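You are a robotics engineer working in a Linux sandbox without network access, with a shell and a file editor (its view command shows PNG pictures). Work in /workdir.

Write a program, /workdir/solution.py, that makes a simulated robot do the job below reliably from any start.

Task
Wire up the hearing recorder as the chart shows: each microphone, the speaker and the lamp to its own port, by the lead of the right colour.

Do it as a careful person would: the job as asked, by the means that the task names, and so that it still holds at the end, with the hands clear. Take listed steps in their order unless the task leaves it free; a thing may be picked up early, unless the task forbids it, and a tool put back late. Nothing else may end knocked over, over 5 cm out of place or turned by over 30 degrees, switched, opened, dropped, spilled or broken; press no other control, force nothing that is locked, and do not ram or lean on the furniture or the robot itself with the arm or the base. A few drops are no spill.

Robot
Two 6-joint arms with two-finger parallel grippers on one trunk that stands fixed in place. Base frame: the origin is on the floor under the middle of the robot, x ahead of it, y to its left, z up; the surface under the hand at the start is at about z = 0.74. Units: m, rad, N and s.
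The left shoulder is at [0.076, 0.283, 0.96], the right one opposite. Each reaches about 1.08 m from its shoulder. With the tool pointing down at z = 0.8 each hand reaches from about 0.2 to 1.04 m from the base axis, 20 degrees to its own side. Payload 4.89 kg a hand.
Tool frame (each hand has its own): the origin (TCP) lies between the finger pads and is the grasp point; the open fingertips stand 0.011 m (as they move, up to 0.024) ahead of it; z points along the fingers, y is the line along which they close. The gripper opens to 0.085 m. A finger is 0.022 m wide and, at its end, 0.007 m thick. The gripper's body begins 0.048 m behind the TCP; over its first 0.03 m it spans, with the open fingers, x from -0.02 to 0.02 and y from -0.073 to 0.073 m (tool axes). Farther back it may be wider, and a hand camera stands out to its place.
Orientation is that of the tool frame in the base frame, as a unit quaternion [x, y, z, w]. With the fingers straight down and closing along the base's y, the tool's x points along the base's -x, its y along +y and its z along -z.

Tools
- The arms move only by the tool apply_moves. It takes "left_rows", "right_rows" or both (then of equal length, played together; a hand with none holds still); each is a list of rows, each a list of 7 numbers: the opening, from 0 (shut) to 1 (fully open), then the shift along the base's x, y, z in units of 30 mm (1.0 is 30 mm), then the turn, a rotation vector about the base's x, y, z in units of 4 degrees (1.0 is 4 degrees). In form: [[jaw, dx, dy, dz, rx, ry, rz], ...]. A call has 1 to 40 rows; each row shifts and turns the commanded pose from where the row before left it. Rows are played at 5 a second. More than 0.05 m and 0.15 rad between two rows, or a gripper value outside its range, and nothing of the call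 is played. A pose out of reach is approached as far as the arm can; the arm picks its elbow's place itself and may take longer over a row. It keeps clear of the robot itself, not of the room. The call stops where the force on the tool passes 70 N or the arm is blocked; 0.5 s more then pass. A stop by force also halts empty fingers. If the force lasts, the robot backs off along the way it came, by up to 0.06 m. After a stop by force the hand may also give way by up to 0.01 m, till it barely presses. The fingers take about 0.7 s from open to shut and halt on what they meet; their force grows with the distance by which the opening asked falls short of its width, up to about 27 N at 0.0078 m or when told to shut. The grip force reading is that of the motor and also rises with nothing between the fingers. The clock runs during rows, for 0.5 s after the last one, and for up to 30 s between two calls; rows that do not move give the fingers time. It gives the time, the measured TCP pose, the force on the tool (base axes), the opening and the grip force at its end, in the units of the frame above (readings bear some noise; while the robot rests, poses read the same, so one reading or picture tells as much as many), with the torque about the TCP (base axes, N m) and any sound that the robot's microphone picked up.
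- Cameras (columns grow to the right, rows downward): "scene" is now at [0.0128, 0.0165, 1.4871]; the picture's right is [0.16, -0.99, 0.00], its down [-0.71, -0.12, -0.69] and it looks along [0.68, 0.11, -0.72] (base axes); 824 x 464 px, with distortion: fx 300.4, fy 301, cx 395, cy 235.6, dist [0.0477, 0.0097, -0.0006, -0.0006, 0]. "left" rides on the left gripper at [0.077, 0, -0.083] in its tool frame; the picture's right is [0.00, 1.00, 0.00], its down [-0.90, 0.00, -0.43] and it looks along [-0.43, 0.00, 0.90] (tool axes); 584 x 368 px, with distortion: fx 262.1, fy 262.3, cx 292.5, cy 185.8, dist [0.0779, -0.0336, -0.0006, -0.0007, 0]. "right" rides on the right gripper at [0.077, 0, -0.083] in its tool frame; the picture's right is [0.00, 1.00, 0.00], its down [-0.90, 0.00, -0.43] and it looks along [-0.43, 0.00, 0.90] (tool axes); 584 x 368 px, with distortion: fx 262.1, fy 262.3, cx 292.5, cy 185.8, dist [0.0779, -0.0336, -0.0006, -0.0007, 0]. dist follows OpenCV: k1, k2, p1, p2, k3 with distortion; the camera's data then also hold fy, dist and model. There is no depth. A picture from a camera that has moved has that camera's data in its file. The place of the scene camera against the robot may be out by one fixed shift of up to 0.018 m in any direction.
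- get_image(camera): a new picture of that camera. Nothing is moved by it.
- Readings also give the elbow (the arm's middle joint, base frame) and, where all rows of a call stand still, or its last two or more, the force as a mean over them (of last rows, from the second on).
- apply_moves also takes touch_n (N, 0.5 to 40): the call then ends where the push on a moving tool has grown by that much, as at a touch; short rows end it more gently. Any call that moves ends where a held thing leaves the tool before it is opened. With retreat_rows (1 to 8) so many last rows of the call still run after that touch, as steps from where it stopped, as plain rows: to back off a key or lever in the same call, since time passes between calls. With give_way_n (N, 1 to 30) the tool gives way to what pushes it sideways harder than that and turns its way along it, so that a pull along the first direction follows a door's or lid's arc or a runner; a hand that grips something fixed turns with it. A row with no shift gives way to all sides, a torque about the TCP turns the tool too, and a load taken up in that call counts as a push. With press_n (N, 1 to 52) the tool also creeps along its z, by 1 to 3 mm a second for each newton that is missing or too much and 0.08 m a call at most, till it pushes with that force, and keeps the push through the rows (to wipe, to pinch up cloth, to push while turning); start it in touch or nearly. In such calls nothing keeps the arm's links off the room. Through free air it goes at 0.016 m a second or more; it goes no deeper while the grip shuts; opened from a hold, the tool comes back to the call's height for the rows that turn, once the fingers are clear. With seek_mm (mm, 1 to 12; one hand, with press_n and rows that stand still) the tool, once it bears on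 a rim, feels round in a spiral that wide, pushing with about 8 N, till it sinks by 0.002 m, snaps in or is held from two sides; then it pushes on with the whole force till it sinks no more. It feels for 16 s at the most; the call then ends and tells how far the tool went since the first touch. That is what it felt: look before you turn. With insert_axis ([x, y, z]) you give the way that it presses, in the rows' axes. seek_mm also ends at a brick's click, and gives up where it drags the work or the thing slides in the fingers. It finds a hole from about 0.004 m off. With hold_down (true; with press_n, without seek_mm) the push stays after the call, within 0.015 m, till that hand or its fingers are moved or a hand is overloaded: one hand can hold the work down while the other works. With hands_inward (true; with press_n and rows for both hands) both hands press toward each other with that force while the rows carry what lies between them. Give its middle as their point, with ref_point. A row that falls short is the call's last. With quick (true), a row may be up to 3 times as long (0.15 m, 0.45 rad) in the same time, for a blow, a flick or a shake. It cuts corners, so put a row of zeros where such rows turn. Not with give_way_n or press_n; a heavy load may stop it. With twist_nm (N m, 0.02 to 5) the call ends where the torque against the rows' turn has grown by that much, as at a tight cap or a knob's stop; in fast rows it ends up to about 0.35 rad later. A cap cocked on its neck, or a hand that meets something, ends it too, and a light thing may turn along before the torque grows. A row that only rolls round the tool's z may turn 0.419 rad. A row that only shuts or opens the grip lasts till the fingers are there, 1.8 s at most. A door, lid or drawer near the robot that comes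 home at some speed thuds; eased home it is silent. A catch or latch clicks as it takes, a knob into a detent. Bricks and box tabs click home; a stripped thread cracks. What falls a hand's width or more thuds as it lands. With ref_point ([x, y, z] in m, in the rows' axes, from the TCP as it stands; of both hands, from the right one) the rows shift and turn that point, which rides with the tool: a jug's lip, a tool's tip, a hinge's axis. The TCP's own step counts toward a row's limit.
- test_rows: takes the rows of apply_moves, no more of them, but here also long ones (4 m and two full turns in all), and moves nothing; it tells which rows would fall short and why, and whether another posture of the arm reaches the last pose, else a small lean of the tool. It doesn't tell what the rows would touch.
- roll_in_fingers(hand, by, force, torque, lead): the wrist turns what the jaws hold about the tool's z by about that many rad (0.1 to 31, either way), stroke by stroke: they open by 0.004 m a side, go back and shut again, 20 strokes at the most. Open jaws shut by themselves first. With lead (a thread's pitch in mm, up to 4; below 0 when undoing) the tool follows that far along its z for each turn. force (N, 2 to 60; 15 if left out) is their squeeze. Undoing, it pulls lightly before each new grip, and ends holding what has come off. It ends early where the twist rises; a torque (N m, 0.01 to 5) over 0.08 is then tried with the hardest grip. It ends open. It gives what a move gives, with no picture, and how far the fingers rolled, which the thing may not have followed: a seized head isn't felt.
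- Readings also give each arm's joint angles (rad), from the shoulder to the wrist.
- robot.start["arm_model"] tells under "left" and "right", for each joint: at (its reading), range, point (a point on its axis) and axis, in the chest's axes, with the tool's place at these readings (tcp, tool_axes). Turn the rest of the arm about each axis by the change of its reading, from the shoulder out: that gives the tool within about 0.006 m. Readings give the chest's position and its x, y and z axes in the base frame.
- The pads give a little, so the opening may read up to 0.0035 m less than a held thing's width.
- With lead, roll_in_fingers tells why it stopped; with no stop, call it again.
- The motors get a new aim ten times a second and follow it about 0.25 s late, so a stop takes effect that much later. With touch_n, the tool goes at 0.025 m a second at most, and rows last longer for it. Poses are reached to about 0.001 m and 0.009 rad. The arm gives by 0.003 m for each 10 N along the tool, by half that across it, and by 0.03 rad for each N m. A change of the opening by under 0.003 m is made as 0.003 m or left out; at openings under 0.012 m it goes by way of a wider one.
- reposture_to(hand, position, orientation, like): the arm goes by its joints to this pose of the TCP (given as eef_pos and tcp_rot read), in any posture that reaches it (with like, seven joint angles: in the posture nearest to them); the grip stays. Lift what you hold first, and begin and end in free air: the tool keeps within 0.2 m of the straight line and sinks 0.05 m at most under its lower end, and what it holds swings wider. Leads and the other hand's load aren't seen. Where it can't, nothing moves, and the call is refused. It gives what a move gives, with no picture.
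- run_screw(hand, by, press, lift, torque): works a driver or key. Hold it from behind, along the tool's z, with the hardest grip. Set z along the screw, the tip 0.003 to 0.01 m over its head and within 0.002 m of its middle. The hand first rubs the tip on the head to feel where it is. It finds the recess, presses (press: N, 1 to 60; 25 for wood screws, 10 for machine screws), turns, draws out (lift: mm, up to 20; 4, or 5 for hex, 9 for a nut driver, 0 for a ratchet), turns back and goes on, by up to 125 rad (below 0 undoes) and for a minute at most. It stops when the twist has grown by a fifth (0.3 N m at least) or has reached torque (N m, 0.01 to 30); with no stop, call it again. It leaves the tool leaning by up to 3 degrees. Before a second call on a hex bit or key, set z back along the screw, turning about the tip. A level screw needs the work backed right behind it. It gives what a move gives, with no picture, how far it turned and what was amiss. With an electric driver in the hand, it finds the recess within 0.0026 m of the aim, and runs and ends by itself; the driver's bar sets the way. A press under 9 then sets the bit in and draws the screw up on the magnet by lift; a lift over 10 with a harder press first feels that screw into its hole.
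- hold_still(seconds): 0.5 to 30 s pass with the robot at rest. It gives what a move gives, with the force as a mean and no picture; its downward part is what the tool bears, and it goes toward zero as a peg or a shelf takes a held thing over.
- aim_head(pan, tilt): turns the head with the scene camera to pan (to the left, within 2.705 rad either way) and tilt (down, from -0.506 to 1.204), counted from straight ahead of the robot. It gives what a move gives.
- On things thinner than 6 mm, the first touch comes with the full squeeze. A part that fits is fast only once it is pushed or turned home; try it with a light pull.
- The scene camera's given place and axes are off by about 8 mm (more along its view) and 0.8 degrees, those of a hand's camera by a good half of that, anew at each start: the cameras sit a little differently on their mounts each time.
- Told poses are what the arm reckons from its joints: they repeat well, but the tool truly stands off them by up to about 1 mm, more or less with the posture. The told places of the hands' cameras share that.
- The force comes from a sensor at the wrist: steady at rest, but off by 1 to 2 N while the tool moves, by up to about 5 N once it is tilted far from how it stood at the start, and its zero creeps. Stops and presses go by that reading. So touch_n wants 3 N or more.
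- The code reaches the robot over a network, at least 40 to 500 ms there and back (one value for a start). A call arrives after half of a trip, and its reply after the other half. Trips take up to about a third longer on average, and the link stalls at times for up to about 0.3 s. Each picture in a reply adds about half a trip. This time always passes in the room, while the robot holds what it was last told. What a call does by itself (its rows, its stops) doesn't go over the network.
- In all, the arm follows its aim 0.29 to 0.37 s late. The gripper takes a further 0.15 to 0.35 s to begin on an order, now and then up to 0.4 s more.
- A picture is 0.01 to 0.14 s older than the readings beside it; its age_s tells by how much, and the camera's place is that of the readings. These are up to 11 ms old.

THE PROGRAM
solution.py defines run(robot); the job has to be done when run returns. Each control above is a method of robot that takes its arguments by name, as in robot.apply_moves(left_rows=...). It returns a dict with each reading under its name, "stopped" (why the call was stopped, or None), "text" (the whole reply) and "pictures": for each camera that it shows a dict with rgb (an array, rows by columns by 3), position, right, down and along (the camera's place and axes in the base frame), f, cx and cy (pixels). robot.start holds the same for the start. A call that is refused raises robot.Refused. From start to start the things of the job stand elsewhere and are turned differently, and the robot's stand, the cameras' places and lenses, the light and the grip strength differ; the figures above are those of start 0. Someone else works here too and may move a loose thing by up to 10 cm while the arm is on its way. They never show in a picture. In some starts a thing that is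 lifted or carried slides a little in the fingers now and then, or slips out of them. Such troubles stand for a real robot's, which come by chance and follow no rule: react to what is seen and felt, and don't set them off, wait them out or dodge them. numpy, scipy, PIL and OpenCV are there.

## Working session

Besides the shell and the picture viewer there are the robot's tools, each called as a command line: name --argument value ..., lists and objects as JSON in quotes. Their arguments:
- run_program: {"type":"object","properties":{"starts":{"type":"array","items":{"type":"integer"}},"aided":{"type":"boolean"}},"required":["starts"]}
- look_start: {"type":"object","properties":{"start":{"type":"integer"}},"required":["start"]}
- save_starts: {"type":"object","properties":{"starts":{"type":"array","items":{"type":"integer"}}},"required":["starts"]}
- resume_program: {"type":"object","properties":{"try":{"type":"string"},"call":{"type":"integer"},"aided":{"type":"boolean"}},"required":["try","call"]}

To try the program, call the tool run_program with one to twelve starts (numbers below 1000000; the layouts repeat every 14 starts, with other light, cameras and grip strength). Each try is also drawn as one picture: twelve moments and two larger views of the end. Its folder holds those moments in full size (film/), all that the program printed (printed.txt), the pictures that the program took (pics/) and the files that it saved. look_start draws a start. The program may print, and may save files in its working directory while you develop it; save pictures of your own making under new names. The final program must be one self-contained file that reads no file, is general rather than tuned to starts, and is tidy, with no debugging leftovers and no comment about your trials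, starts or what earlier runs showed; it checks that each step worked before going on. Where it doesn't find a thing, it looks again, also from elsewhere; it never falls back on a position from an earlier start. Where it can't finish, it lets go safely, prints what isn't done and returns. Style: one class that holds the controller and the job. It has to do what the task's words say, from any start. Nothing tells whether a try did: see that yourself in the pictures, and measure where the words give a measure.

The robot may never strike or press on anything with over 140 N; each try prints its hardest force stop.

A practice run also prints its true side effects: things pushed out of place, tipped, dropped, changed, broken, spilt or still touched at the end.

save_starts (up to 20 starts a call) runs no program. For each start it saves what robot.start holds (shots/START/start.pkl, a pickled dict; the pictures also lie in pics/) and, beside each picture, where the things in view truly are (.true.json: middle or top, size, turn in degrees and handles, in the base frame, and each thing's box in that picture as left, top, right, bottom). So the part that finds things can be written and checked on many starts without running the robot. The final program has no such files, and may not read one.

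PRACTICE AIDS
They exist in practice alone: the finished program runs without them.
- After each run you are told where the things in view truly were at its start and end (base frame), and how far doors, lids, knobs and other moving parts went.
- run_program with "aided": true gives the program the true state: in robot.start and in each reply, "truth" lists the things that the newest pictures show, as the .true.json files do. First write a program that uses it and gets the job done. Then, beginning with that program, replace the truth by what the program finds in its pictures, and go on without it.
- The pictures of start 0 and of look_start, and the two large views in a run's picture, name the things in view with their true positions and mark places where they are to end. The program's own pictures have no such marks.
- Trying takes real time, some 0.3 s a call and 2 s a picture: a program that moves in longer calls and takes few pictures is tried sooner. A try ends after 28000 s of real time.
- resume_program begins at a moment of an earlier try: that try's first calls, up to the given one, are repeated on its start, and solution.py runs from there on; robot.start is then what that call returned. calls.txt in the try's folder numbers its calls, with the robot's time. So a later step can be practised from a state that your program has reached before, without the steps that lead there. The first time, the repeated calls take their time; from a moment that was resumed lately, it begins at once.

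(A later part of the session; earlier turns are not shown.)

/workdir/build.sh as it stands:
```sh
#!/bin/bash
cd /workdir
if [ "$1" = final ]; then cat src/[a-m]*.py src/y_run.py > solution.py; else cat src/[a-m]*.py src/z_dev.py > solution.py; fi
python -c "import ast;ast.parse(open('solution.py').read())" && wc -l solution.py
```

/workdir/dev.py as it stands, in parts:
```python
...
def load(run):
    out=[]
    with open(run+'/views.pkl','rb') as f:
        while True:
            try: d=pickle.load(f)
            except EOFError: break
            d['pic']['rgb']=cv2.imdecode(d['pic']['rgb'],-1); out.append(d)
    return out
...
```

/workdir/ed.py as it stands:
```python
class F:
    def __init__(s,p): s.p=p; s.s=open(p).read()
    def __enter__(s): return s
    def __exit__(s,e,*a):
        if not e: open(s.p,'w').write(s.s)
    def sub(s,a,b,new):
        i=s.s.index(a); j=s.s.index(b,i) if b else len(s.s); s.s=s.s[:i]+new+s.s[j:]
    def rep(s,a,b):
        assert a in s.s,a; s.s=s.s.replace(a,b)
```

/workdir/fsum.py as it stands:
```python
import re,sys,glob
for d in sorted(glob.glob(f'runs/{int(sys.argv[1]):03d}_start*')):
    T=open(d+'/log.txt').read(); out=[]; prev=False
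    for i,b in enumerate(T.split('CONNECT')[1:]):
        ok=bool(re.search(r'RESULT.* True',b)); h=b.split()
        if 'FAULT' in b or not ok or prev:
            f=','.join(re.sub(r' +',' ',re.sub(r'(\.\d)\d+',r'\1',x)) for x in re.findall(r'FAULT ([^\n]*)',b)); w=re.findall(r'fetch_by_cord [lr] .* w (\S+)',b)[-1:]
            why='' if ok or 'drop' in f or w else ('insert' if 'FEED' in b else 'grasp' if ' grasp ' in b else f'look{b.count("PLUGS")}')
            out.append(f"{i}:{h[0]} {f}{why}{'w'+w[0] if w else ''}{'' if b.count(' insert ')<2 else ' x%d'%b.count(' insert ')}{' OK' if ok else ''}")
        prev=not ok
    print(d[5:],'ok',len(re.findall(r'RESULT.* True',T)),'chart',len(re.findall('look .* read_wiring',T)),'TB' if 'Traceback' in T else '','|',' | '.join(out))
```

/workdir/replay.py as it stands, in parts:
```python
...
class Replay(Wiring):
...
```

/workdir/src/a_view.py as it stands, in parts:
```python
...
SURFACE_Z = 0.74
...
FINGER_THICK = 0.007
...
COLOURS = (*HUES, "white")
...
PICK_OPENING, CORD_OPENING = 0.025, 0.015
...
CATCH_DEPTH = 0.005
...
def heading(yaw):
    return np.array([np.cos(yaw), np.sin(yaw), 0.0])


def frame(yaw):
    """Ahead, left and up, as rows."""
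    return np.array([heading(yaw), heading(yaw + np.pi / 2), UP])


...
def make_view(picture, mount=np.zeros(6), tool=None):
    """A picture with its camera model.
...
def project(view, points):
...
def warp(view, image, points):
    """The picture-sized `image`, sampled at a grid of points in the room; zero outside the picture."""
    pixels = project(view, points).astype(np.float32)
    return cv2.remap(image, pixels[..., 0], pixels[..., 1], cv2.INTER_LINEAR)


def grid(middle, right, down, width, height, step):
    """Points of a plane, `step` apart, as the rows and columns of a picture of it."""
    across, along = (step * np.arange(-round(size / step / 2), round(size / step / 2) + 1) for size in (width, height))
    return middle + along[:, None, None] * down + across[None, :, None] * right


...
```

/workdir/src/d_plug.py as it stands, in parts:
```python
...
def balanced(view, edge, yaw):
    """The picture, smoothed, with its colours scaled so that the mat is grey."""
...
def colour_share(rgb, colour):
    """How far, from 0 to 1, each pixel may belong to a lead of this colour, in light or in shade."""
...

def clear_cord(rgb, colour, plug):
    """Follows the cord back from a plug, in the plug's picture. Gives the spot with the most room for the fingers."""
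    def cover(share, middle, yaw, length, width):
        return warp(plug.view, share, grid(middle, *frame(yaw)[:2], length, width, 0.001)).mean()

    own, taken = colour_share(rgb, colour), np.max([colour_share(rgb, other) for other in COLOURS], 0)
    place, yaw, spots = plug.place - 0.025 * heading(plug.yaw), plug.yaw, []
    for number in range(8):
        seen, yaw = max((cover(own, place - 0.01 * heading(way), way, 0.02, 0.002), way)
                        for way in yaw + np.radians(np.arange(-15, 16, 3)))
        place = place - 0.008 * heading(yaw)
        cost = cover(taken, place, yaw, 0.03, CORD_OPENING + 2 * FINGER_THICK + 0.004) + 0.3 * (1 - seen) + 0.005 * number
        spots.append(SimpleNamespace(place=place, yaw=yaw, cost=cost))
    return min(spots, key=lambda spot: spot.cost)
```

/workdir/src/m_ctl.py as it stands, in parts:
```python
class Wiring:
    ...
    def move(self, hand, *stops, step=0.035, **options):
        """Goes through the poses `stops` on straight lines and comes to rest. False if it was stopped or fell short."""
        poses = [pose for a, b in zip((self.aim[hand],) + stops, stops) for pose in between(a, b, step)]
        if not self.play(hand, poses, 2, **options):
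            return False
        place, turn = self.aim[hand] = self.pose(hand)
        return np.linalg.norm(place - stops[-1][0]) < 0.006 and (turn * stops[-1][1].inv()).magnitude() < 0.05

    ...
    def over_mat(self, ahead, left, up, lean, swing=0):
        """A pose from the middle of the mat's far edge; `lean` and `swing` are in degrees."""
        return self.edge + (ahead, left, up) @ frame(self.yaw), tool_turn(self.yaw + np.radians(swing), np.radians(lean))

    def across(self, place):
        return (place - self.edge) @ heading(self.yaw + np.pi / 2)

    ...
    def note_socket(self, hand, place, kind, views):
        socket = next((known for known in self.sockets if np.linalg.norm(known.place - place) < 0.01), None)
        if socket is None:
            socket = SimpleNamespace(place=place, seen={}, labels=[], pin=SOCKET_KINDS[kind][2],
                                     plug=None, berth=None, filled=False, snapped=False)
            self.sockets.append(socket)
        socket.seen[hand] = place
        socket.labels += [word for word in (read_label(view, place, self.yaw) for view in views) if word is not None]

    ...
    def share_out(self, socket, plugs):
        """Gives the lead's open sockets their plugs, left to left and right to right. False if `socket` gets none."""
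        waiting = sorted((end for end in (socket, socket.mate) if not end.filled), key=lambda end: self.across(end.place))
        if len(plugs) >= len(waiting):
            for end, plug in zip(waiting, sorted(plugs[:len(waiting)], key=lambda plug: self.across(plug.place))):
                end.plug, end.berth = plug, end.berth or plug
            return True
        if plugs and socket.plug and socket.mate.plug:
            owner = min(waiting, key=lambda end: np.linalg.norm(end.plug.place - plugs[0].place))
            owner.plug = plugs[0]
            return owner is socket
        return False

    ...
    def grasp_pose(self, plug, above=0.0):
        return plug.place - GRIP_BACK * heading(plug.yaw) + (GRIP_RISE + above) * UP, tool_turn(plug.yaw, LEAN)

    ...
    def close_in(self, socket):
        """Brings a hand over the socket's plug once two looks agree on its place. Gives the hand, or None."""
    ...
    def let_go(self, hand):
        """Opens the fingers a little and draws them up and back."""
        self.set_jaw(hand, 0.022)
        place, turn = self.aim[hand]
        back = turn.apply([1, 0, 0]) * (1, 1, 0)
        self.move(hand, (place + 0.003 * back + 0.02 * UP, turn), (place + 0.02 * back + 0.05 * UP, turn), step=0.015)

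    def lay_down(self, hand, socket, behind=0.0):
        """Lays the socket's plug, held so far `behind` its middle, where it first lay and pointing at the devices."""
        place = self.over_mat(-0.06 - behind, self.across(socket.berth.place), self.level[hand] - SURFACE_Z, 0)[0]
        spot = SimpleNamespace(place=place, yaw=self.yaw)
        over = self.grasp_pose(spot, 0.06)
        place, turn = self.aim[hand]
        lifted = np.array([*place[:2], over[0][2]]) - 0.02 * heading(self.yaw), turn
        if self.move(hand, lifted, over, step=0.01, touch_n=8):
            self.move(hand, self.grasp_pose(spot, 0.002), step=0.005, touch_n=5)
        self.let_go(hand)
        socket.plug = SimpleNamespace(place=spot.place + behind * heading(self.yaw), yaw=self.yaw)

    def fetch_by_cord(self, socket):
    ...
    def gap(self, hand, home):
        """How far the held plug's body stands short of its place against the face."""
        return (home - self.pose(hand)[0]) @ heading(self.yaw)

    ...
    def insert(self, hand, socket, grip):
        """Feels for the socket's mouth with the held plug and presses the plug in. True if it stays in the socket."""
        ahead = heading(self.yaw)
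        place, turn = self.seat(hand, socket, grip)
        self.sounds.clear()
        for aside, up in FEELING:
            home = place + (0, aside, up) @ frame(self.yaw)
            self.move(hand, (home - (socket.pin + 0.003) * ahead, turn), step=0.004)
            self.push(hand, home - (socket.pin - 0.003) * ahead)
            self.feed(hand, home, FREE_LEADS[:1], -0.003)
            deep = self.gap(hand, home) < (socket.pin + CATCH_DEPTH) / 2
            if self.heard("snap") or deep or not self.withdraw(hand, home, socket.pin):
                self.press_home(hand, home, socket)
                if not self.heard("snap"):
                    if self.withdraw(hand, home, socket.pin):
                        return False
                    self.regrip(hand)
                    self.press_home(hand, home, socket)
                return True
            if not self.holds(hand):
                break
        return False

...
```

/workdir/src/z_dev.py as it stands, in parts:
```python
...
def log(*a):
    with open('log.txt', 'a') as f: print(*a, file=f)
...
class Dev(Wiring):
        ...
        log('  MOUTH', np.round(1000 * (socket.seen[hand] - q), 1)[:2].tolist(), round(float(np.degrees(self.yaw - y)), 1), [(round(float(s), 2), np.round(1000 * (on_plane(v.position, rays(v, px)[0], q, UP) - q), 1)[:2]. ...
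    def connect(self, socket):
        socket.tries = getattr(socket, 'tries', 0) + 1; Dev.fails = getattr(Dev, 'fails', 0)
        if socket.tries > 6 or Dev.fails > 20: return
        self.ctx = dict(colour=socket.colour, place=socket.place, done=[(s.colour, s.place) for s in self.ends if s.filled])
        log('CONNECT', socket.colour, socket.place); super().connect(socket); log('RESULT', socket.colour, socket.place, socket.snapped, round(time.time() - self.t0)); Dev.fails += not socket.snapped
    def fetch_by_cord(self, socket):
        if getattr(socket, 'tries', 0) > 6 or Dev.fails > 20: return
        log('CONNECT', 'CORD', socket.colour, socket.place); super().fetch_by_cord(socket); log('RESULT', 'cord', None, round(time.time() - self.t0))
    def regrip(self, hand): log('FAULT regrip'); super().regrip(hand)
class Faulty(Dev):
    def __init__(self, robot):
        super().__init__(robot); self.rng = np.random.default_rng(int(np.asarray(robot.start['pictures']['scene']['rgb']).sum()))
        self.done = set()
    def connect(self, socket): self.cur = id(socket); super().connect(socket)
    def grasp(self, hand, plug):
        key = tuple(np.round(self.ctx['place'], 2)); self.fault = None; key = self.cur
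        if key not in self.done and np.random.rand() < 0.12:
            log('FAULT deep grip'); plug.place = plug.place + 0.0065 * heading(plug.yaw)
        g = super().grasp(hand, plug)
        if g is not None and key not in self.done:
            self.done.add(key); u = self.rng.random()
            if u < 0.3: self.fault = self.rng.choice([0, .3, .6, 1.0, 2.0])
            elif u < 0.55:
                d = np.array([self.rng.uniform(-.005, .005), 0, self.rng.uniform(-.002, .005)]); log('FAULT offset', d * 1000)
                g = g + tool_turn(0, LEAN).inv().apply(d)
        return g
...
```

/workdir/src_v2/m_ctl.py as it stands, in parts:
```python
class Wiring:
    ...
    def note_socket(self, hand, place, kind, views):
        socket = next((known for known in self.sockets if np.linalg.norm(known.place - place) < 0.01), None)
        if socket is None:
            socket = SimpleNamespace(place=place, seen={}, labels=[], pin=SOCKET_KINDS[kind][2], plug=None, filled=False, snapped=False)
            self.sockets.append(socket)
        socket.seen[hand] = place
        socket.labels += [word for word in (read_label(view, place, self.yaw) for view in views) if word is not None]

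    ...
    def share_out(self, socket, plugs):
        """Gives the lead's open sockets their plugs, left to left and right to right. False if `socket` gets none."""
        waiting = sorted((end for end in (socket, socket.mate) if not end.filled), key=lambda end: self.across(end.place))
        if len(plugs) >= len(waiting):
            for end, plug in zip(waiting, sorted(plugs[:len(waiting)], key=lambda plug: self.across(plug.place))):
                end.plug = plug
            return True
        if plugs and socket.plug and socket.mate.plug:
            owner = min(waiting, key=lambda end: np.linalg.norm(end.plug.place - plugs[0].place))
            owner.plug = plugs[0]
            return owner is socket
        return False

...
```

View /workdir/v/a.png

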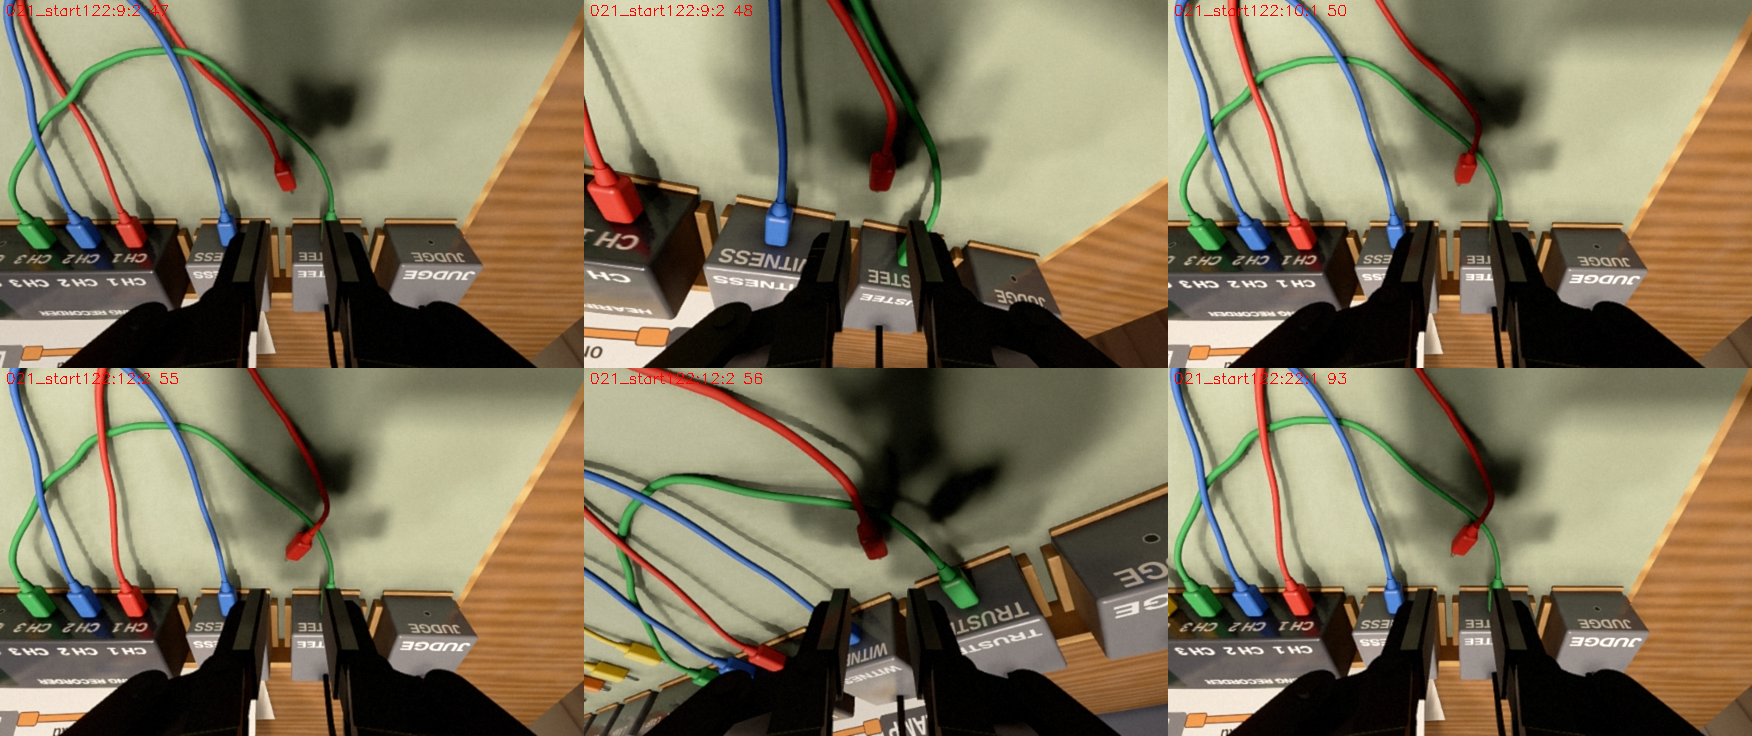

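```bash
cd /workdir && python - <<'EOF'
from ed import F
with F('src/d_plug.py') as f:
    f.sub('def clear_cord(',None,'''def any_lead(rgb):
    return np.max([colour_share(rgb, colour) for colour in COLOURS], 0)


def cover(view, share, middle, yaw, length, width):
    """The mean of a colour map over a level strip."""
    return warp(view, share, grid(middle, *frame(yaw)[:2], length, width, 0.001)).mean()


def clear_cord(rgb, colour, plug):
    """Follows the cord back from a plug, in the plug's picture. Gives the spot with the most room for the fingers."""
    own, taken = colour_share(rgb, colour), any_lead(rgb)
    place, yaw, spots = plug.place - 0.025 * heading(plug.yaw), plug.yaw, []
    for number in range(8):
        seen, yaw = max((cover(plug.view, own, place - 0.01 * heading(way), way, 0.02, 0.002), way)
                        for way in yaw + np.radians(np.arange(-15, 16, 3)))
        place = place - 0.008 * heading(yaw)
        clutter = cover(plug.view, taken, place, yaw, 0.03, CORD_OPENING + 2 * FINGER_THICK + 0.004)
        spots.append(SimpleNamespace(place=place, yaw=yaw, cost=clutter + 0.3 * (1 - seen) + 0.005 * number))
    return min(spots, key=lambda spot: spot.cost)
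''')
with F('src/m_ctl.py') as f:
    f.rep('plug=None, berth=None, filled','plug=None, filled')
    f.rep('end.plug, end.berth = plug, end.berth or plug','end.plug = plug')
    f.sub('    def lay_down(','        over = self.grasp_pose(spot, 0.06)','''    def free_place(self, hand, socket):
        """Where the socket's plug can lie with no lead under or beside it, by the picture in which it was found."""
        view, ahead = socket.plug.view, heading(self.yaw)
        taken = any_lead(balanced(view, self.edge, self.yaw))
        places = [self.over_mat(-0.06, self.across(view.position) + aside, self.level[hand] - SURFACE_Z, 0)[0]
                  for aside in np.linspace(-0.12, 0.12, 25)]
        return min(places, key=lambda place: cover(view, taken, place - 0.025 * ahead, self.yaw, 0.11, 0.05)
                   + 0.1 * np.linalg.norm(place - socket.place))

    def lay_down(self, hand, socket, behind=0.0):
        """Lays the socket's plug, held so far `behind` its middle, on a free place, pointing at the devices."""
        socket.plug.place = self.free_place(hand, socket)
        spot = SimpleNamespace(place=socket.plug.place - behind * heading(self.yaw), yaw=self.yaw)
''')
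    f.rep('''        socket.plug = SimpleNamespace(place=spot.place + behind * heading(self.yaw), yaw=self.yaw)
''','')
    f.rep('''            deep = self.gap(hand, home) < (socket.pin + CATCH_DEPTH) / 2''','''            deep = self.gap(hand, home) < CATCH_DEPTH + socket.pin / 4''')
EOF
grep -n "def lay_down" -A26 src/m_ctl.py; python - <<'EOF'
import sys; sys.path.insert(0,'/workdir')
from replay import *
from dev import load
ims=[]
for r,items in (('021_start122',[(47,(.8956,.3694))]),('019_start121',[(34,(.8327,-.1904)),(50,(.8397,-.0237))]),('019_start123',[(26,(.8307,.2872)),(53,(.8327,.3747))]),('019_start125',[(44,(.8978,.2727))])):
    D={d['n']:d for d in load('runs/'+r)}
    for n,xy in items:
        d=D[n]; v=make_view(d['pic'],d['mount'],d['tool']); w=Replay('runs/'+r); w.edge,w.yaw,w.level=d['edge'],d['yaw'],{'h':d['level']}
        p=w.free_place('h',SimpleNamespace(plug=SimpleNamespace(view=v),place=np.array([*xy,.776]))); im=v.rgb.copy()
        q=p+np.array([(a,b,0) for a,b in ((-.08,.025),(.03,.025),(.03,-.025),(-.08,-.025))])@frame(w.yaw); cv2.polylines(im,[np.int32(project(v,q))],True,(255,0,255),2); ims.append(cv2.resize(im[:270],None,fx=.75,fy=.75))
os.remove('v/a.png'); cv2.imwrite('v/a.png',np.vstack([np.hstack(ims[:3]),np.hstack(ims[3:])])[...,::-1])
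EOF
```

```text
320:    def lay_down(self, hand, socket, behind=0.0):
321-        """Lays the socket's plug, held so far `behind` its middle, on a free place, pointing at the devices."""
322-        socket.plug.place = self.free_place(hand, socket)
323-        spot = SimpleNamespace(place=socket.plug.place - behind * heading(self.yaw), yaw=self.yaw)
324-        over = self.grasp_pose(spot, 0.06)
325-        place, turn = self.aim[hand]
326-        lifted = np.array([*place[:2], over[0][2]]) - 0.02 * heading(self.yaw), turn
327-        if self.move(hand, lifted, over, step=0.01, touch_n=8):
328-            self.move(hand, self.grasp_pose(spot, 0.002), step=0.005, touch_n=5)
329-        self.let_go(hand)
330-
331-    def fetch_by_cord(self, socket):
332-        """Takes a plug that lies on or against something by its cord and lays it in the open."""
333-        hand = self.locate(socket)
334-        if hand is None:
335-            return
336-        plug = [*self.look_closer(hand, socket), socket.plug][0]
337-        spot = clear_cord(balanced(plug.view, self.edge, self.yaw), socket.colour, plug)
338-        self.jaw[hand] = CORD_OPENING / JAW_SPAN
339-        if self.move(hand, self.grasp_pose(spot, 0.045), step=0.01, touch_n=5):
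340-            self.move(hand, self.grasp_pose(spot, -0.006), step=0.005, touch_n=4)
341-            place, turn = self.pose(hand)
342-            self.move(hand, (place + 0.0015 * UP, turn))
343-            self.set_jaw(hand, 0)
344-            self.lay_down(hand, socket, np.linalg.norm(spot.place - plug.place))
345-
346-    # Plugging in
```

View /workdir/v/a.png

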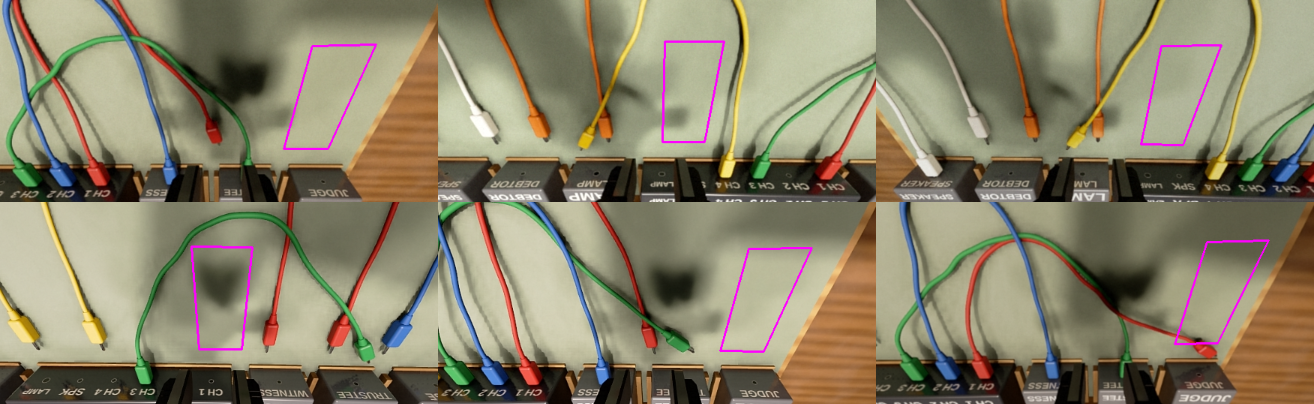

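```bash
cd /workdir && python - <<'EOF'
from ed import F
with F('src/z_dev.py') as f:
    f.rep("    def connect(self, socket): self.cur = id(socket); super().connect(socket)\n",'''    def connect(self, socket):
        self.cur = id(socket)
        if self.cur not in self.done and np.random.rand() < 0.2:
            log('CONNECT', 'MOVER', socket.colour); hand = self.close_in(socket); p = socket.plug
            if hand and Dev.grasp(self, hand, p) is not None:
                a = np.random.uniform(np.pi / 2, 3 * np.pi / 2); d = np.random.uniform(.04, .1) * heading(a); d[0] = max(d[0], -.06)
                spot = SimpleNamespace(place=p.place + d, yaw=p.yaw + np.random.uniform(-.7, .7)); log('FAULT moved', np.round(d[:2] * 1000), round(np.degrees(spot.yaw)))
                self.move(hand, self.grasp_pose(p, .04), self.grasp_pose(spot, .04), step=.02); self.move(hand, self.grasp_pose(spot, .004), step=.005, touch_n=5); self.let_go(hand)
            self.done.add(self.cur)
        super().connect(socket)
''')
    f.rep("np.random.rand() < 0.12","np.random.rand() < 0.05")
    f.rep("elif u < 0.55:","elif u < 0.4:")
EOF
cp src/z_dev.py z_dev_faulty.py; ./build.sh
```

```text
1200 solution.py
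```

run_program --starts '[122,141,143,145,149,152]' --aided true

```text
start 122: the program ran to its end; ended at 991 s after 446 calls; force stops 0; side effects: none; picture: runs/022_start122/film.png
truly, at the start (base frame, m): red lead middle [0.728, 0.219, 0.753]; red plug middle [0.836, 0.181, 0.756], turned -91.0 degrees; red plug middle [0.838, 0.253, 0.756], turned -92.0 degrees; blue lead middle [0.731, 0.35, 0.753]; blue plug middle [0.839, 0.311, 0.756], turned -91.0 degrees; blue plug middle [0.841, 0.383, 0.756], turned -92.0 degrees; green lead middle [0.724, 0.09, 0.753]; green plug middle [0.832, 0.051, 0.756], turned -91.0 degrees; green plug middle [0.834, 0.123, 0.756], turned -92.0 degrees; yellow lead middle [0.721, -0.04, 0.753]; yellow plug middle [0.831, -0.007, 0.756], turned -92.0 degrees; yellow plug middle [0.829, -0.079, 0.756], turned -91.0 degrees; white lead middle [0.714, -0.3, 0.753]; white plug middle [0.824, -0.267, 0.756], turned -92.0 degrees; white plug middle [0.822, -0.339, 0.756], turned -91.0 degrees; orange lead middle [0.717, -0.17, 0.753]
truly, at the end (base frame, m): red lead middle [0.8, 0.24, 0.763]; red plug middle [0.885, 0.116, 0.776], turned -91.0 degrees; red plug middle [0.887, 0.37, 0.776], turned -90.0 degrees; blue lead middle [0.779, 0.137, 0.762]; blue plug middle [0.885, 0.078, 0.776], turned -91.0 degrees; blue plug middle [0.886, 0.195, 0.776], turned -91.0 degrees; green lead middle [0.795, 0.164, 0.762]; green plug middle [0.884, 0.04, 0.776], turned -92.0 degrees; green plug middle [0.886, 0.282, 0.776], turned -90.0 degrees; yellow lead middle [0.792, -0.12, 0.766]; yellow plug middle [0.884, 0.002, 0.776], turned -90.0 degrees; yellow plug middle [0.88, -0.24, 0.776], turned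 -92.0 degrees; white lead middle [0.808, -0.181, 0.77]; white plug middle [0.883, -0.036, 0.776], turned -91.0 degrees; white plug middle [0.879, -0.329, 0.776], turned -92.0 degrees; orange lead middle [0.774, -0.108, 0.761]

start 141: the program ran to its end; ended at 943 s after 526 calls; force stops 0; side effects: none; picture: runs/022_start141/film.png
truly, at the start (base frame, m): red lead middle [0.668, 0.27, 0.753]; red plug middle [0.777, 0.234, 0.756], turned -90.0 degrees; red plug middle [0.777, 0.306, 0.756], turned -90.0 degrees; blue lead middle [0.668, 0.4, 0.753]; blue plug middle [0.777, 0.364, 0.756], turned -90.0 degrees; blue plug middle [0.777, 0.436, 0.756], turned -90.0 degrees; green lead middle [0.668, 0.14, 0.753]; green plug middle [0.777, 0.104, 0.756], turned -90.0 degrees; green plug middle [0.777, 0.176, 0.756], turned -90.0 degrees; yellow lead middle [0.668, 0.01, 0.753]; yellow plug middle [0.777, 0.046, 0.756], turned -90.0 degrees; yellow plug middle [0.777, -0.026, 0.756], turned -90.0 degrees; white lead middle [0.668, -0.25, 0.753]; white plug middle [0.777, -0.214, 0.756], turned -90.0 degrees; white plug middle [0.777, -0.286, 0.756], turned -90.0 degrees; orange lead middle [0.668, -0.12, 0.753]
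truly, at the end (base frame, m): red lead middle [0.745, 0.293, 0.763]; red plug middle [0.833, 0.17, 0.776], turned -90.0 degrees; red plug middle [0.831, 0.424, 0.776], turned -88.0 degrees; blue lead middle [0.725, 0.192, 0.763]; blue plug middle [0.833, 0.132, 0.776], turned -90.0 degrees; blue plug middle [0.832, 0.25, 0.776], turned -89.0 degrees; green lead middle [0.742, 0.216, 0.762]; green plug middle [0.833, 0.094, 0.776], turned -90.0 degrees; green plug middle [0.831, 0.336, 0.776], turned -88.0 degrees; yellow lead middle [0.743, -0.064, 0.765]; yellow plug middle [0.834, 0.056, 0.776], turned -89.0 degrees; yellow plug middle [0.834, -0.186, 0.776], turned -91.0 degrees; white lead middle [0.758, -0.126, 0.769]; white plug middle [0.834, 0.018, 0.776], turned -90.0 degrees; white plug middle [0.828, -0.274, 0.781], turned -92.0 degrees; orange lead middle [0.727, -0.057, 0.761]

start 143: the program ran to its end; ended at 793 s after 407 calls; force stops 0; side effects: none; picture: runs/022_start143/film.png
truly, at the start (base frame, m): red lead middle [0.668, 0.27, 0.753]; red plug middle [0.777, 0.234, 0.756], turned -90.0 degrees; red plug middle [0.777, 0.306, 0.756], turned -90.0 degrees; blue lead middle [0.668, 0.4, 0.753]; blue plug middle [0.777, 0.364, 0.756], turned -90.0 degrees; blue plug middle [0.777, 0.436, 0.756], turned -90.0 degrees; green lead middle [0.668, 0.14, 0.753]; green plug middle [0.777, 0.104, 0.756], turned -90.0 degrees; green plug middle [0.777, 0.176, 0.756], turned -90.0 degrees; yellow lead middle [0.668, 0.01, 0.753]; yellow plug middle [0.777, 0.046, 0.756], turned -90.0 degrees; yellow plug middle [0.777, -0.026, 0.756], turned -90.0 degrees; white lead middle [0.668, -0.25, 0.753]; white plug middle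 [0.777, -0.214, 0.756], turned -90.0 degrees; white plug middle [0.777, -0.286, 0.756], turned -90.0 degrees; orange lead middle [0.668, -0.12, 0.753]
truly, at the end (base frame, m): red lead middle [0.737, 0.295, 0.763]; red plug middle [0.824, 0.17, 0.776], turned -91.0 degrees; red plug middle [0.823, 0.424, 0.776], turned -89.0 degrees; blue lead middle [0.716, 0.192, 0.763]; blue plug middle [0.824, 0.132, 0.776], turned -90.0 degrees; blue plug middle [0.824, 0.249, 0.776], turned -89.0 degrees; green lead middle [0.733, 0.216, 0.762]; green plug middle [0.824, 0.094, 0.776], turned -91.0 degrees; green plug middle [0.823, 0.336, 0.776], turned -89.0 degrees; yellow lead middle [0.733, -0.064, 0.765]; yellow plug middle [0.823, 0.056, 0.776], turned -89.0 degrees; yellow plug middle [0.824, -0.186, 0.776], turned -91.0 degrees; white lead middle [0.751, -0.128, 0.769]; white plug middle [0.824, 0.018, 0.776], turned -90.0 degrees; white plug middle [0.824, -0.275, 0.776], turned -90.0 degrees; orange lead middle [0.716, -0.055, 0.761]

start 145: the program ran to its end; ended at 2474 s after 1185 calls; force stops 1, the hardest at 94 N; side effects: none; picture: runs/022_start145/film.png
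truly, at the start (base frame, m): red lead middle [0.733, 0.216, 0.753]; red plug middle [0.843, 0.181, 0.756], turned -90.0 degrees; red plug middle [0.843, 0.253, 0.756], turned -90.0 degrees; blue lead middle [0.733, 0.346, 0.753]; blue plug middle [0.842, 0.311, 0.756], turned -90.0 degrees; blue plug middle [0.842, 0.383, 0.756], turned -90.0 degrees; green lead middle [0.734, 0.086, 0.753]; green plug middle [0.844, 0.051, 0.756], turned -90.0 degrees; green plug middle [0.843, 0.123, 0.756], turned -90.0 degrees; yellow lead middle [0.735, -0.044, 0.753]; yellow plug middle [0.844, -0.007, 0.756], turned -90.0 degrees; yellow plug middle [0.845, -0.079, 0.756], turned -90.0 degrees; white lead middle [0.737, -0.304, 0.753]; white plug middle [0.846, -0.267, 0.756], turned -90.0 degrees; white plug middle [0.846, -0.339, 0.756], turned -90.0 degrees; orange lead middle [0.736, -0.174, 0.753]
truly, at the end (base frame, m): red lead middle [0.826, 0.215, 0.759]; red plug middle [0.941, 0.113, 0.776], turned -94.0 degrees; red plug middle [0.891, 0.298, 0.76], turned -115.0 degrees; blue lead middle [0.835, 0.14, 0.763]; blue plug middle [0.939, 0.076, 0.776], turned -94.0 degrees; blue plug middle [0.945, 0.192, 0.776], turned -93.0 degrees; green lead middle [0.854, 0.163, 0.761]; green plug middle [0.936, 0.038, 0.776], turned -94.0 degrees; green plug middle [0.951, 0.279, 0.776], turned -92.0 degrees; yellow lead middle [0.813, -0.026, 0.758]; yellow plug middle [0.934, 0.0, 0.776], turned -94.0 degrees; yellow plug middle [0.909, -0.063, 0.756], turned -82.0 degrees; white lead middle [0.827, -0.134, 0.762]; white plug middle [0.896, -0.283, 0.756], turned 40.0 degrees; white plug middle [0.931, -0.038, 0.776], turned 87.0 degrees; orange lead middle [0.818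, -0.108, 0.761]
Not done: the red lead is not home in its socket at [0.958 0.367 0.776].
Not done: the yellow lead is not home in its socket at [ 0.93  -0.243  0.776].
Not done: the white lead is not home in its socket at [ 0.926 -0.331  0.776].

start 149: the program ran to its end; ended at 1564 s after 893 calls; force stops 0; side effects: none; picture: runs/022_start149/film.png
truly, at the start (base frame, m): red lead middle [0.68, 0.271, 0.753]; red plug middle [0.789, 0.233, 0.756], turned -91.0 degrees; red plug middle [0.79, 0.305, 0.756], turned -91.0 degrees; blue lead middle [0.683, 0.401, 0.753]; blue plug middle [0.792, 0.363, 0.756], turned -91.0 degrees; blue plug middle [0.794, 0.435, 0.756], turned -91.0 degrees; green lead middle [0.677, 0.141, 0.753]; green plug middle [0.785, 0.103, 0.756], turned -91.0 degrees; green plug middle [0.787, 0.175, 0.756], turned -91.0 degrees; yellow lead middle [0.674, 0.011, 0.753]; yellow plug middle [0.784, 0.045, 0.756], turned -91.0 degrees; yellow plug middle [0.782, -0.027, 0.756], turned -91.0 degrees; white lead middle [0.667, -0.248, 0.753]; white plug middle [0.777, -0.215, 0.756], turned -92.0 degrees; white plug middle [0.776, -0.287, 0.756], turned -91.0 degrees; orange lead middle [0.67, -0.119, 0.753]
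truly, at the end (base frame, m): red lead middle [0.751, 0.294, 0.763]; red plug middle [0.834, 0.168, 0.776], turned -92.0 degrees; red plug middle [0.841, 0.422, 0.776], turned -90.0 degrees; blue lead middle [0.727, 0.192, 0.763]; blue plug middle [0.833, 0.129, 0.776], turned -92.0 degrees; blue plug middle [0.836, 0.247, 0.776], turned -91.0 degrees; green lead middle [0.745, 0.216, 0.762]; green plug middle [0.831, 0.092, 0.776], turned -92.0 degrees; green plug middle [0.839, 0.334, 0.776], turned -90.0 degrees; yellow lead middle [0.769, -0.049, 0.783]; yellow plug middle [0.831, 0.053, 0.776], turned -91.0 degrees; yellow plug middle [0.826, -0.188, 0.776], turned -93.0 degrees; white lead middle [0.72, -0.162, 0.758]; white plug middle [0.763, 0.009, 0.756], turned -27.0 degrees; white plug middle [0.824, -0.277, 0.776], turned -92.0 degrees; orange lead middle [0.719, -0.06, 0.762]
Not done: the white lead is not home in its socket at [0.842 0.015 0.776].

start 152: the program ran to its end; ended at 912 s after 517 calls; force stops 0; side effects: none; picture: runs/022_start152/film.png
truly, at the start (base frame, m): red lead middle [0.674, 0.268, 0.753]; red plug middle [0.783, 0.233, 0.756], turned -90.0 degrees; red plug middle [0.783, 0.305, 0.756], turned -90.0 degrees; blue lead middle [0.673, 0.398, 0.753]; blue plug middle [0.783, 0.363, 0.756], turned -90.0 degrees; blue plug middle [0.782, 0.435, 0.756], turned -90.0 degrees; green lead middle [0.674, 0.138, 0.753]; green plug middle [0.784, 0.103, 0.756], turned -90.0 degrees; green plug middle [0.784, 0.175, 0.756], turned -90.0 degrees; yellow lead middle [0.675, 0.008, 0.753]; yellow plug middle [0.784, 0.045, 0.756], turned -90.0 degrees; yellow plug middle [0.785, -0.027, 0.756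], turned -90.0 degrees; white lead middle [0.676, -0.252, 0.753]; white plug middle [0.786, -0.215, 0.756], turned -90.0 degrees; white plug middle [0.786, -0.287, 0.756], turned -90.0 degrees; orange lead middle [0.676, -0.122, 0.753]
truly, at the end (base frame, m): red lead middle [0.687, 0.287, 0.753]; red plug middle [0.787, 0.324, 0.757], turned -73.0 degrees; red plug middle [0.788, 0.303, 0.756], turned -96.0 degrees; blue lead middle [0.722, 0.19, 0.763]; blue plug middle [0.829, 0.131, 0.776], turned -90.0 degrees; blue plug middle [0.829, 0.249, 0.776], turned -89.0 degrees; green lead middle [0.738, 0.214, 0.762]; green plug middle [0.83, 0.093, 0.776], turned -90.0 degrees; green plug middle [0.827, 0.335, 0.776], turned -88.0 degrees; yellow lead middle [0.74, -0.065, 0.766]; yellow plug middle [0.83, 0.055, 0.776], turned -89.0 degrees; yellow plug middle [0.831, -0.187, 0.776], turned -91.0 degrees; white lead middle [0.757, -0.129, 0.77]; white plug middle [0.83, 0.017, 0.776], turned -90.0 degrees; white plug middle [0.832, -0.275, 0.776], turned -91.0 degrees; orange lead middle [0.723, -0.058, 0.762]
Not done: the red lead is not home in its socket at [0.84  0.169 0.776].
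Not done: the red lead is not home in its socket at [0.838 0.424 0.776].
```

```bash
cd /workdir && python fsum.py 22 | cut -c1-1100; python cond.py runs/022_start141 | grep -v "^ *$" | grep -v look_closer | tail -12 | cut -c1-420
```

```text
022_start122 ok 12 chart 1  | 0:green drop 0.6 | 1:green  OK | 2:MOVER moved [-41. -29.] 21grasp | 3:green  OK | 8:MOVER moved [ -4. -40.] 14grasp | 9:red  OK | 10:yellow drop 0.3 | 11:yellow grasp | 12:CORD w0.0023 | 13:yellow  OK | 15:white deep grip,regrip OK
022_start141 ok 12 chart 1  | 1:MOVER moved [-60. 3.] -9grasp | 2:green  OK | 4:blue drop 0.6 | 5:blue  OK | 7:yellow drop 0.6 | 8:yellow  OK | 10:MOVER moved [-60. -47.] 36grasp | 11:yellow  OK | 12:orange offset [1.9 0. 1.8] OK | 13:MOVER moved [-50. 47.] 2grasp | 14:white  OK | 16:white drop 0.3 | 17:white insert | 18:CORD w0.0023 | 19:white  x8 OK
022_start143 ok 12 chart 1  | 2:red drop 1.0 | 3:red  OK | 4:blue drop 0.0 | 5:blue  OK | 6:MOVER moved [-42. 49.] 78grasp | 7:blue  OK | 10:MOVER moved [-60. -75.] 23grasp | 11:yellow  OK
022_start145 ok 9 chart 1  | 2:MOVER moved [-34. 56.] 20grasp | 3:red  OK | 4:blue drop 2.0 | 5:blue  OK | 7:yellow offset [-3.0 0. -0.9] OK | 8:MOVER moved [-60. -38.] -3grasp | 9:red insert x8 | 10:red insert x8 | 11:CORD w0.0024 | 12:red insert x8 | 13:red insert x8 | 14:CORD w0.0029 | 15:red insert x8 | 16:yellow drop 0.3 | 17:yellow grasp | 18:CORD w0.002 | 19:yellow grasp | 20:yellow grasp | 21:CORD w0.0029 | 22:yellow grasp | 23:white drop 0.0 | 24:white grasp | 25:CORD w0.0029 | 26:white grasp | 27:white grasp | 28:CORD w0.0024 | 29:white grasp | 30:MOVER moved [-7. 76.] -13grasp | 31:orange grasp | 32:orange  OK | 34:MOVER grasp | 35:white grasp | 36:white grasp | 37:CORD w0.0029 | 38:white  OK | 39:red insert x8 | 40:yellow grasp
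022_start149 ok 11 chart 1  | 3:blue drop 0.6 | 4:blue  OK | 9:white drop 1.0 | 10:white look19 | 11:CORD look19 | 12:white look19 | 13:white look23 | 14:CORD look19 | 15:white look19 | 16:orange drop 0.0 | 17:orange  OK | 19:white drop 0.3 | 20:white insert | 21:CORD w0.0031 | 22:white insert | 23:white grasp | 24:CORD w0.0027 | 25:white look19 | 26:white look19 | 27:white  OK
022_start152 ok 10 chart 1  | 1:MOVER moved [-50. -28.] 7grasp | 2:green  OK | 3:MOVER moved [-7. 82.] -18grasp | 4:red look2 | 5:red look1 | 6:CORD look1 | 7:red look1 | 8:red look1 | 9:CORD look1 | 10:red look1 | 11:blue  OK | 13:red grasp | 14:MOVER grasp | 15:red grasp | 16:CORD w0.0 | 17:red grasp | 18:red grasp | 19:CORD w0.0035 | 20:red grasp | 21:yellow  OK | 26:white deep gripinsert | 27:white  OK | 28:red look3 | 29:red grasp
      774.6 lay_down r [ 0.7632 -0.2173 0.7783] err [ 0.2 -0. -0.1] F [-0.2, -0.1, 0.2] w 0.0129 
     d(-0.6,-1.3) False 1640
18: CORD white [0.8363 0.0175 0.7748] 
      786.4 fetch_by_cord r [ 0.7048 -0.2208 0.8208] err [-0.3 -0.2 -0.6] F [-0.3, 0.2, 0.4] w 0.0148 
      789.9 fetch_by_cord r [ 0.7053 -0.2206 0.7765] err [0.3 0. 0. ] F [-0.4, 0.0, 0.9] w 0.0148 stopped in row 14 (right hand): the force on the tool changed by as much as was asked; the commanded pose now lies on
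      791.1 fetch_by_cord r [ 0.7051 -0.2205 0.7777] err [-0.2 0.1 -0.3] F [-0.8, 0.0, 0.4] w 0.0148 
      793.0 fetch_by_cord r [ 0.7052 -0.2205 0.7778] err [0.1 0. 0.1] F [-0.9, -0.2, 0.7] w 0.0023 
      798.8 lay_down r [ 0.7229 -0.255 0.8362] err [ 0.7 -0.2 -0.2] F [-0.5, 0.1, -0.1] w 0.0023 
      803.1 lay_down r [ 0.7222 -0.2547 0.7793] err [-0. 0.1 0.9] F [0.1, -0.1, 0.5] w 0.0027 
      None 1706
19: white [0.8363 0.0175 0.7748] 
     M[7.8,0.3]0.0[(0.96,[7.8,0.3])] / 11.9:2N 10.8:10N 10.5:13N 15.1:0N 19.7:0N / 10.9:1N 10.6:13N 14.6:0N 18.5:0N 22.7:-0N / 11.1:1N 10.4:13N 10.2:16N 14.8:0N 19.0:0N 23.7:-0N / 11.7:0N 10.3:10N 10.2:12N 14.7:0N 19.5:0N / 11.4:1N 10.3:10N 10.1:13N 14.6:-0N 18.7:0N 22.8:0N / 11.2:1N 10.2:13N 10.1:15N 14.6:0N 19.0:0N / 10.9:0N 10.1:13N 10.1:13N 14.5:-0N 18.6:0N 22.7:0N / 11.3:1N 7.3:3N 3.8:4N 1.7:10N 0.8:14N 0.5:16N 
```

```bash
cd /workdir && python cond.py runs/022_start145 7 9 10 | grep -v "^ *$" | grep -v "look_closer\|lay_down" | tail -n +2 | cut -c1-560; grep -n "stopped" runs/022_start145/log.txt | grep -v "changed by as much" | cut -c1-260; grep MOUTH runs/022_start145/log.txt | cut -c1-90 | tr '\n' ';'; echo; python cond.py runs/022_start141 15 17 | grep -v "^ *$" | grep -v "look_closer\|lay_down" | tail -n +2 | cut -c1-600
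```

```text
7: yellow [0.9067 0.0012 0.7755] 
     FAULT offset [-3.0351 0. -0.9532]
     M[(0.9,[-1.5,0.3])] / 11.4:5N 9.2:12N 7.1:12N 4.7:13N!snap 4.6:19N 4.7:6N d(-0.1,-1.6) True 832
9: red [0.9048 0.3702 0.7756] 
     M[2.0,0.3]0.0[(0.92,[2.0,0.3])] / 11.1:-0N 10.1:11N 9.9:15N 14.5:-1N 19.0:-1N 23.6:-1N / 11.7:-1N 10.0:8N 9.9:12N 13.8:-1N 18.2:-2N 22.6:-2N / 11.0:-1N 10.0:10N 9.9:15N 14.5:-1N 18.6:-1N 22.3:-1N / 11.1:-1N 9.8:12N 9.6:15N 14.3:-1N 19.1:-2N / 11.2:-1N 9.8:7N 9.6:11N 14.0:-2N 18.8:-2N 23.8:-1N / 11.4:-2N 9.9:6N 9.7:11N 14.5:-1N 18.9:-1N 23.8:-1N / 11.3:-1N 9.7:7N 9.6:10N 14.0:-1N 18.7:-1N 23.4:-1N / 11.1:-0N 8.9:9N 7.2:10N 6.9:15N 6.4:19N 6.8:2N H0.5 H0.3 H1.0 H34.8 6.3:21N 5.9:23N 5.2:27N 4.5:27N 4.3:27N 1.9:27N 1.6:35N -1.9:35N -4.3:38N -4.7:45N -4
     d(1.8,-0.8) False 1347
10: red [0.9068 0.3706 0.7756] 
     M[11.1,0.2]0.0[(0.94,[11.1,0.2])] / 11.3:2N 10.5:12N 10.4:13N 15.1:-2N 19.6:-2N / 11.5:-1N 10.3:9N 10.0:12N 14.5:-1N 19.2:-1N / 10.7:-0N 10.1:12N 9.9:16N 14.2:-1N 18.9:-1N 23.3:-1N / 10.8:-1N 10.2:12N 14.7:-1N 19.4:-0N / 10.5:-0N 9.9:12N 9.8:16N 14.2:-0N 18.4:-1N 22.1:-1N / 10.6:-0N 9.7:13N 9.6:16N 13.7:-1N 17.6:-2N 21.0:-1N / 10.8:-1N 9.6:12N 9.4:16N 13.2:-0N 17.4:-1N 21.3:-1N / 10.9:-0N 7.4:4N 7.2:12N 6.6:18N 6.9:-0N H0.2 H-0.1 H0.9 H34.4 6.4:20N 6.2:23N 5.3:29N 5.0:30N 1.6:25N 1.3:37N -1.9:35N -2.3:44N -1.5:2N 3.5:-1N 8.3:-1N 13.1:-0N 17.9:-1N 22
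     d(1.7,4.2) False 1831
1212:    1517.8 carry r [ 0.9002 -0.2392  0.8203] err [0. 0. 0.] F [-5.7, 0.3, 5.2] w 0.0128 stopped in row 9 (right hand): the force on the tool passed its limit at 94 N (the readings are from after the stop); the commanded pose is  ['stops so far: 1, the har
  MOUTH [0.0, 0.0] 0.0 [(0.93, [0.9, -0.3])];  MOUTH [0.0, 0.0] 0.0 [(0.93, [0.8, 0.2])];  MOUTH [0.0, 0.0] 0.0 [(0.91, [1.8, -0.3])];  MOUTH [0.0, 0.0] 0.0 [(0.93, [1.8, -0.5])];  MOUTH [0.0, 0.0] 0.0 [(0.94, [1.8, -0.4])];  MOUTH [9.2, -0.7] 0.0 [(0.94, [9.2, -0.7])];  MOUTH [0.0, 0.0] 0.0 [(0.9, [-1.5, 0.3])];  MOUTH [2.0, 0.3] 0.0 [(0.92, [2.0, 0.3])];  MOUTH [11.1, 0.2] 0.0 [(0.94, [11.1, 0.2])];  MOUTH [9.0, -0.7] 0.0 [(0.96, [9.0, -0.7])];  MOUTH [9.2, -0.3] 0.0 [(0.94, [9.2, -0.3])];  MOUTH [10.4, -0.7] 0.0 [(0.92, [10.4, -0.7])];  MOUTH [0.0, 0.0] 0.0 [];  MOUTH [0.0, 0.0] 0.0 [];  MOUTH [0.0, 0.0] 0.0 [];  MOUTH [0.0, 0.0] 0.0 [];  MOUTH [0.0, 0.0] 0.0 [];  MOUTH [0.0, 0.0] 0.0 [(0.79, [-15.0, -1.8])];  MOUTH [-11.6, -1.4] 0.0 [];  MOUTH [-6.8, -0.2] -3.1 [(0.96, [-7.2, -0.2])];  MOUTH [0.0, 0.0] 0.0 [(0.9, [1.0, 0.5])];  MOUTH [2.1, -0.4] 0.0 [(0.93, [2.1, -0.4])];
15: orange [ 0.8353 -0.1008 0.776 ] 
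     M[(0.98,[1.3,0.3])] / 7.8:2N 4.8:6N 3.2:10N 2.5:12N 1.0:10N -0.7:10N!snap -1.5:11N -1.4:1N d(0.6,-0.9) True 1309
17: white [0.8363 0.0175 0.7748] 
     M[(0.94,[1.6,0.6])] / 11.7:1N 7.7:2N 5.6:7N 4.8:11N 4.7:13N 3.9:17N 3.8:20N 4.1:2N H0.2 H0.8 H1.1 H34.7 3.7:22N 3.6:28N 3.5:34N -3.3:22N -3.6:43N -3.1:-1N 1.5:0N 6.6:0N 11.4:0N 16.1:0N 21.6:-0N 
     d(-0.6,-1.3) False 1640
```

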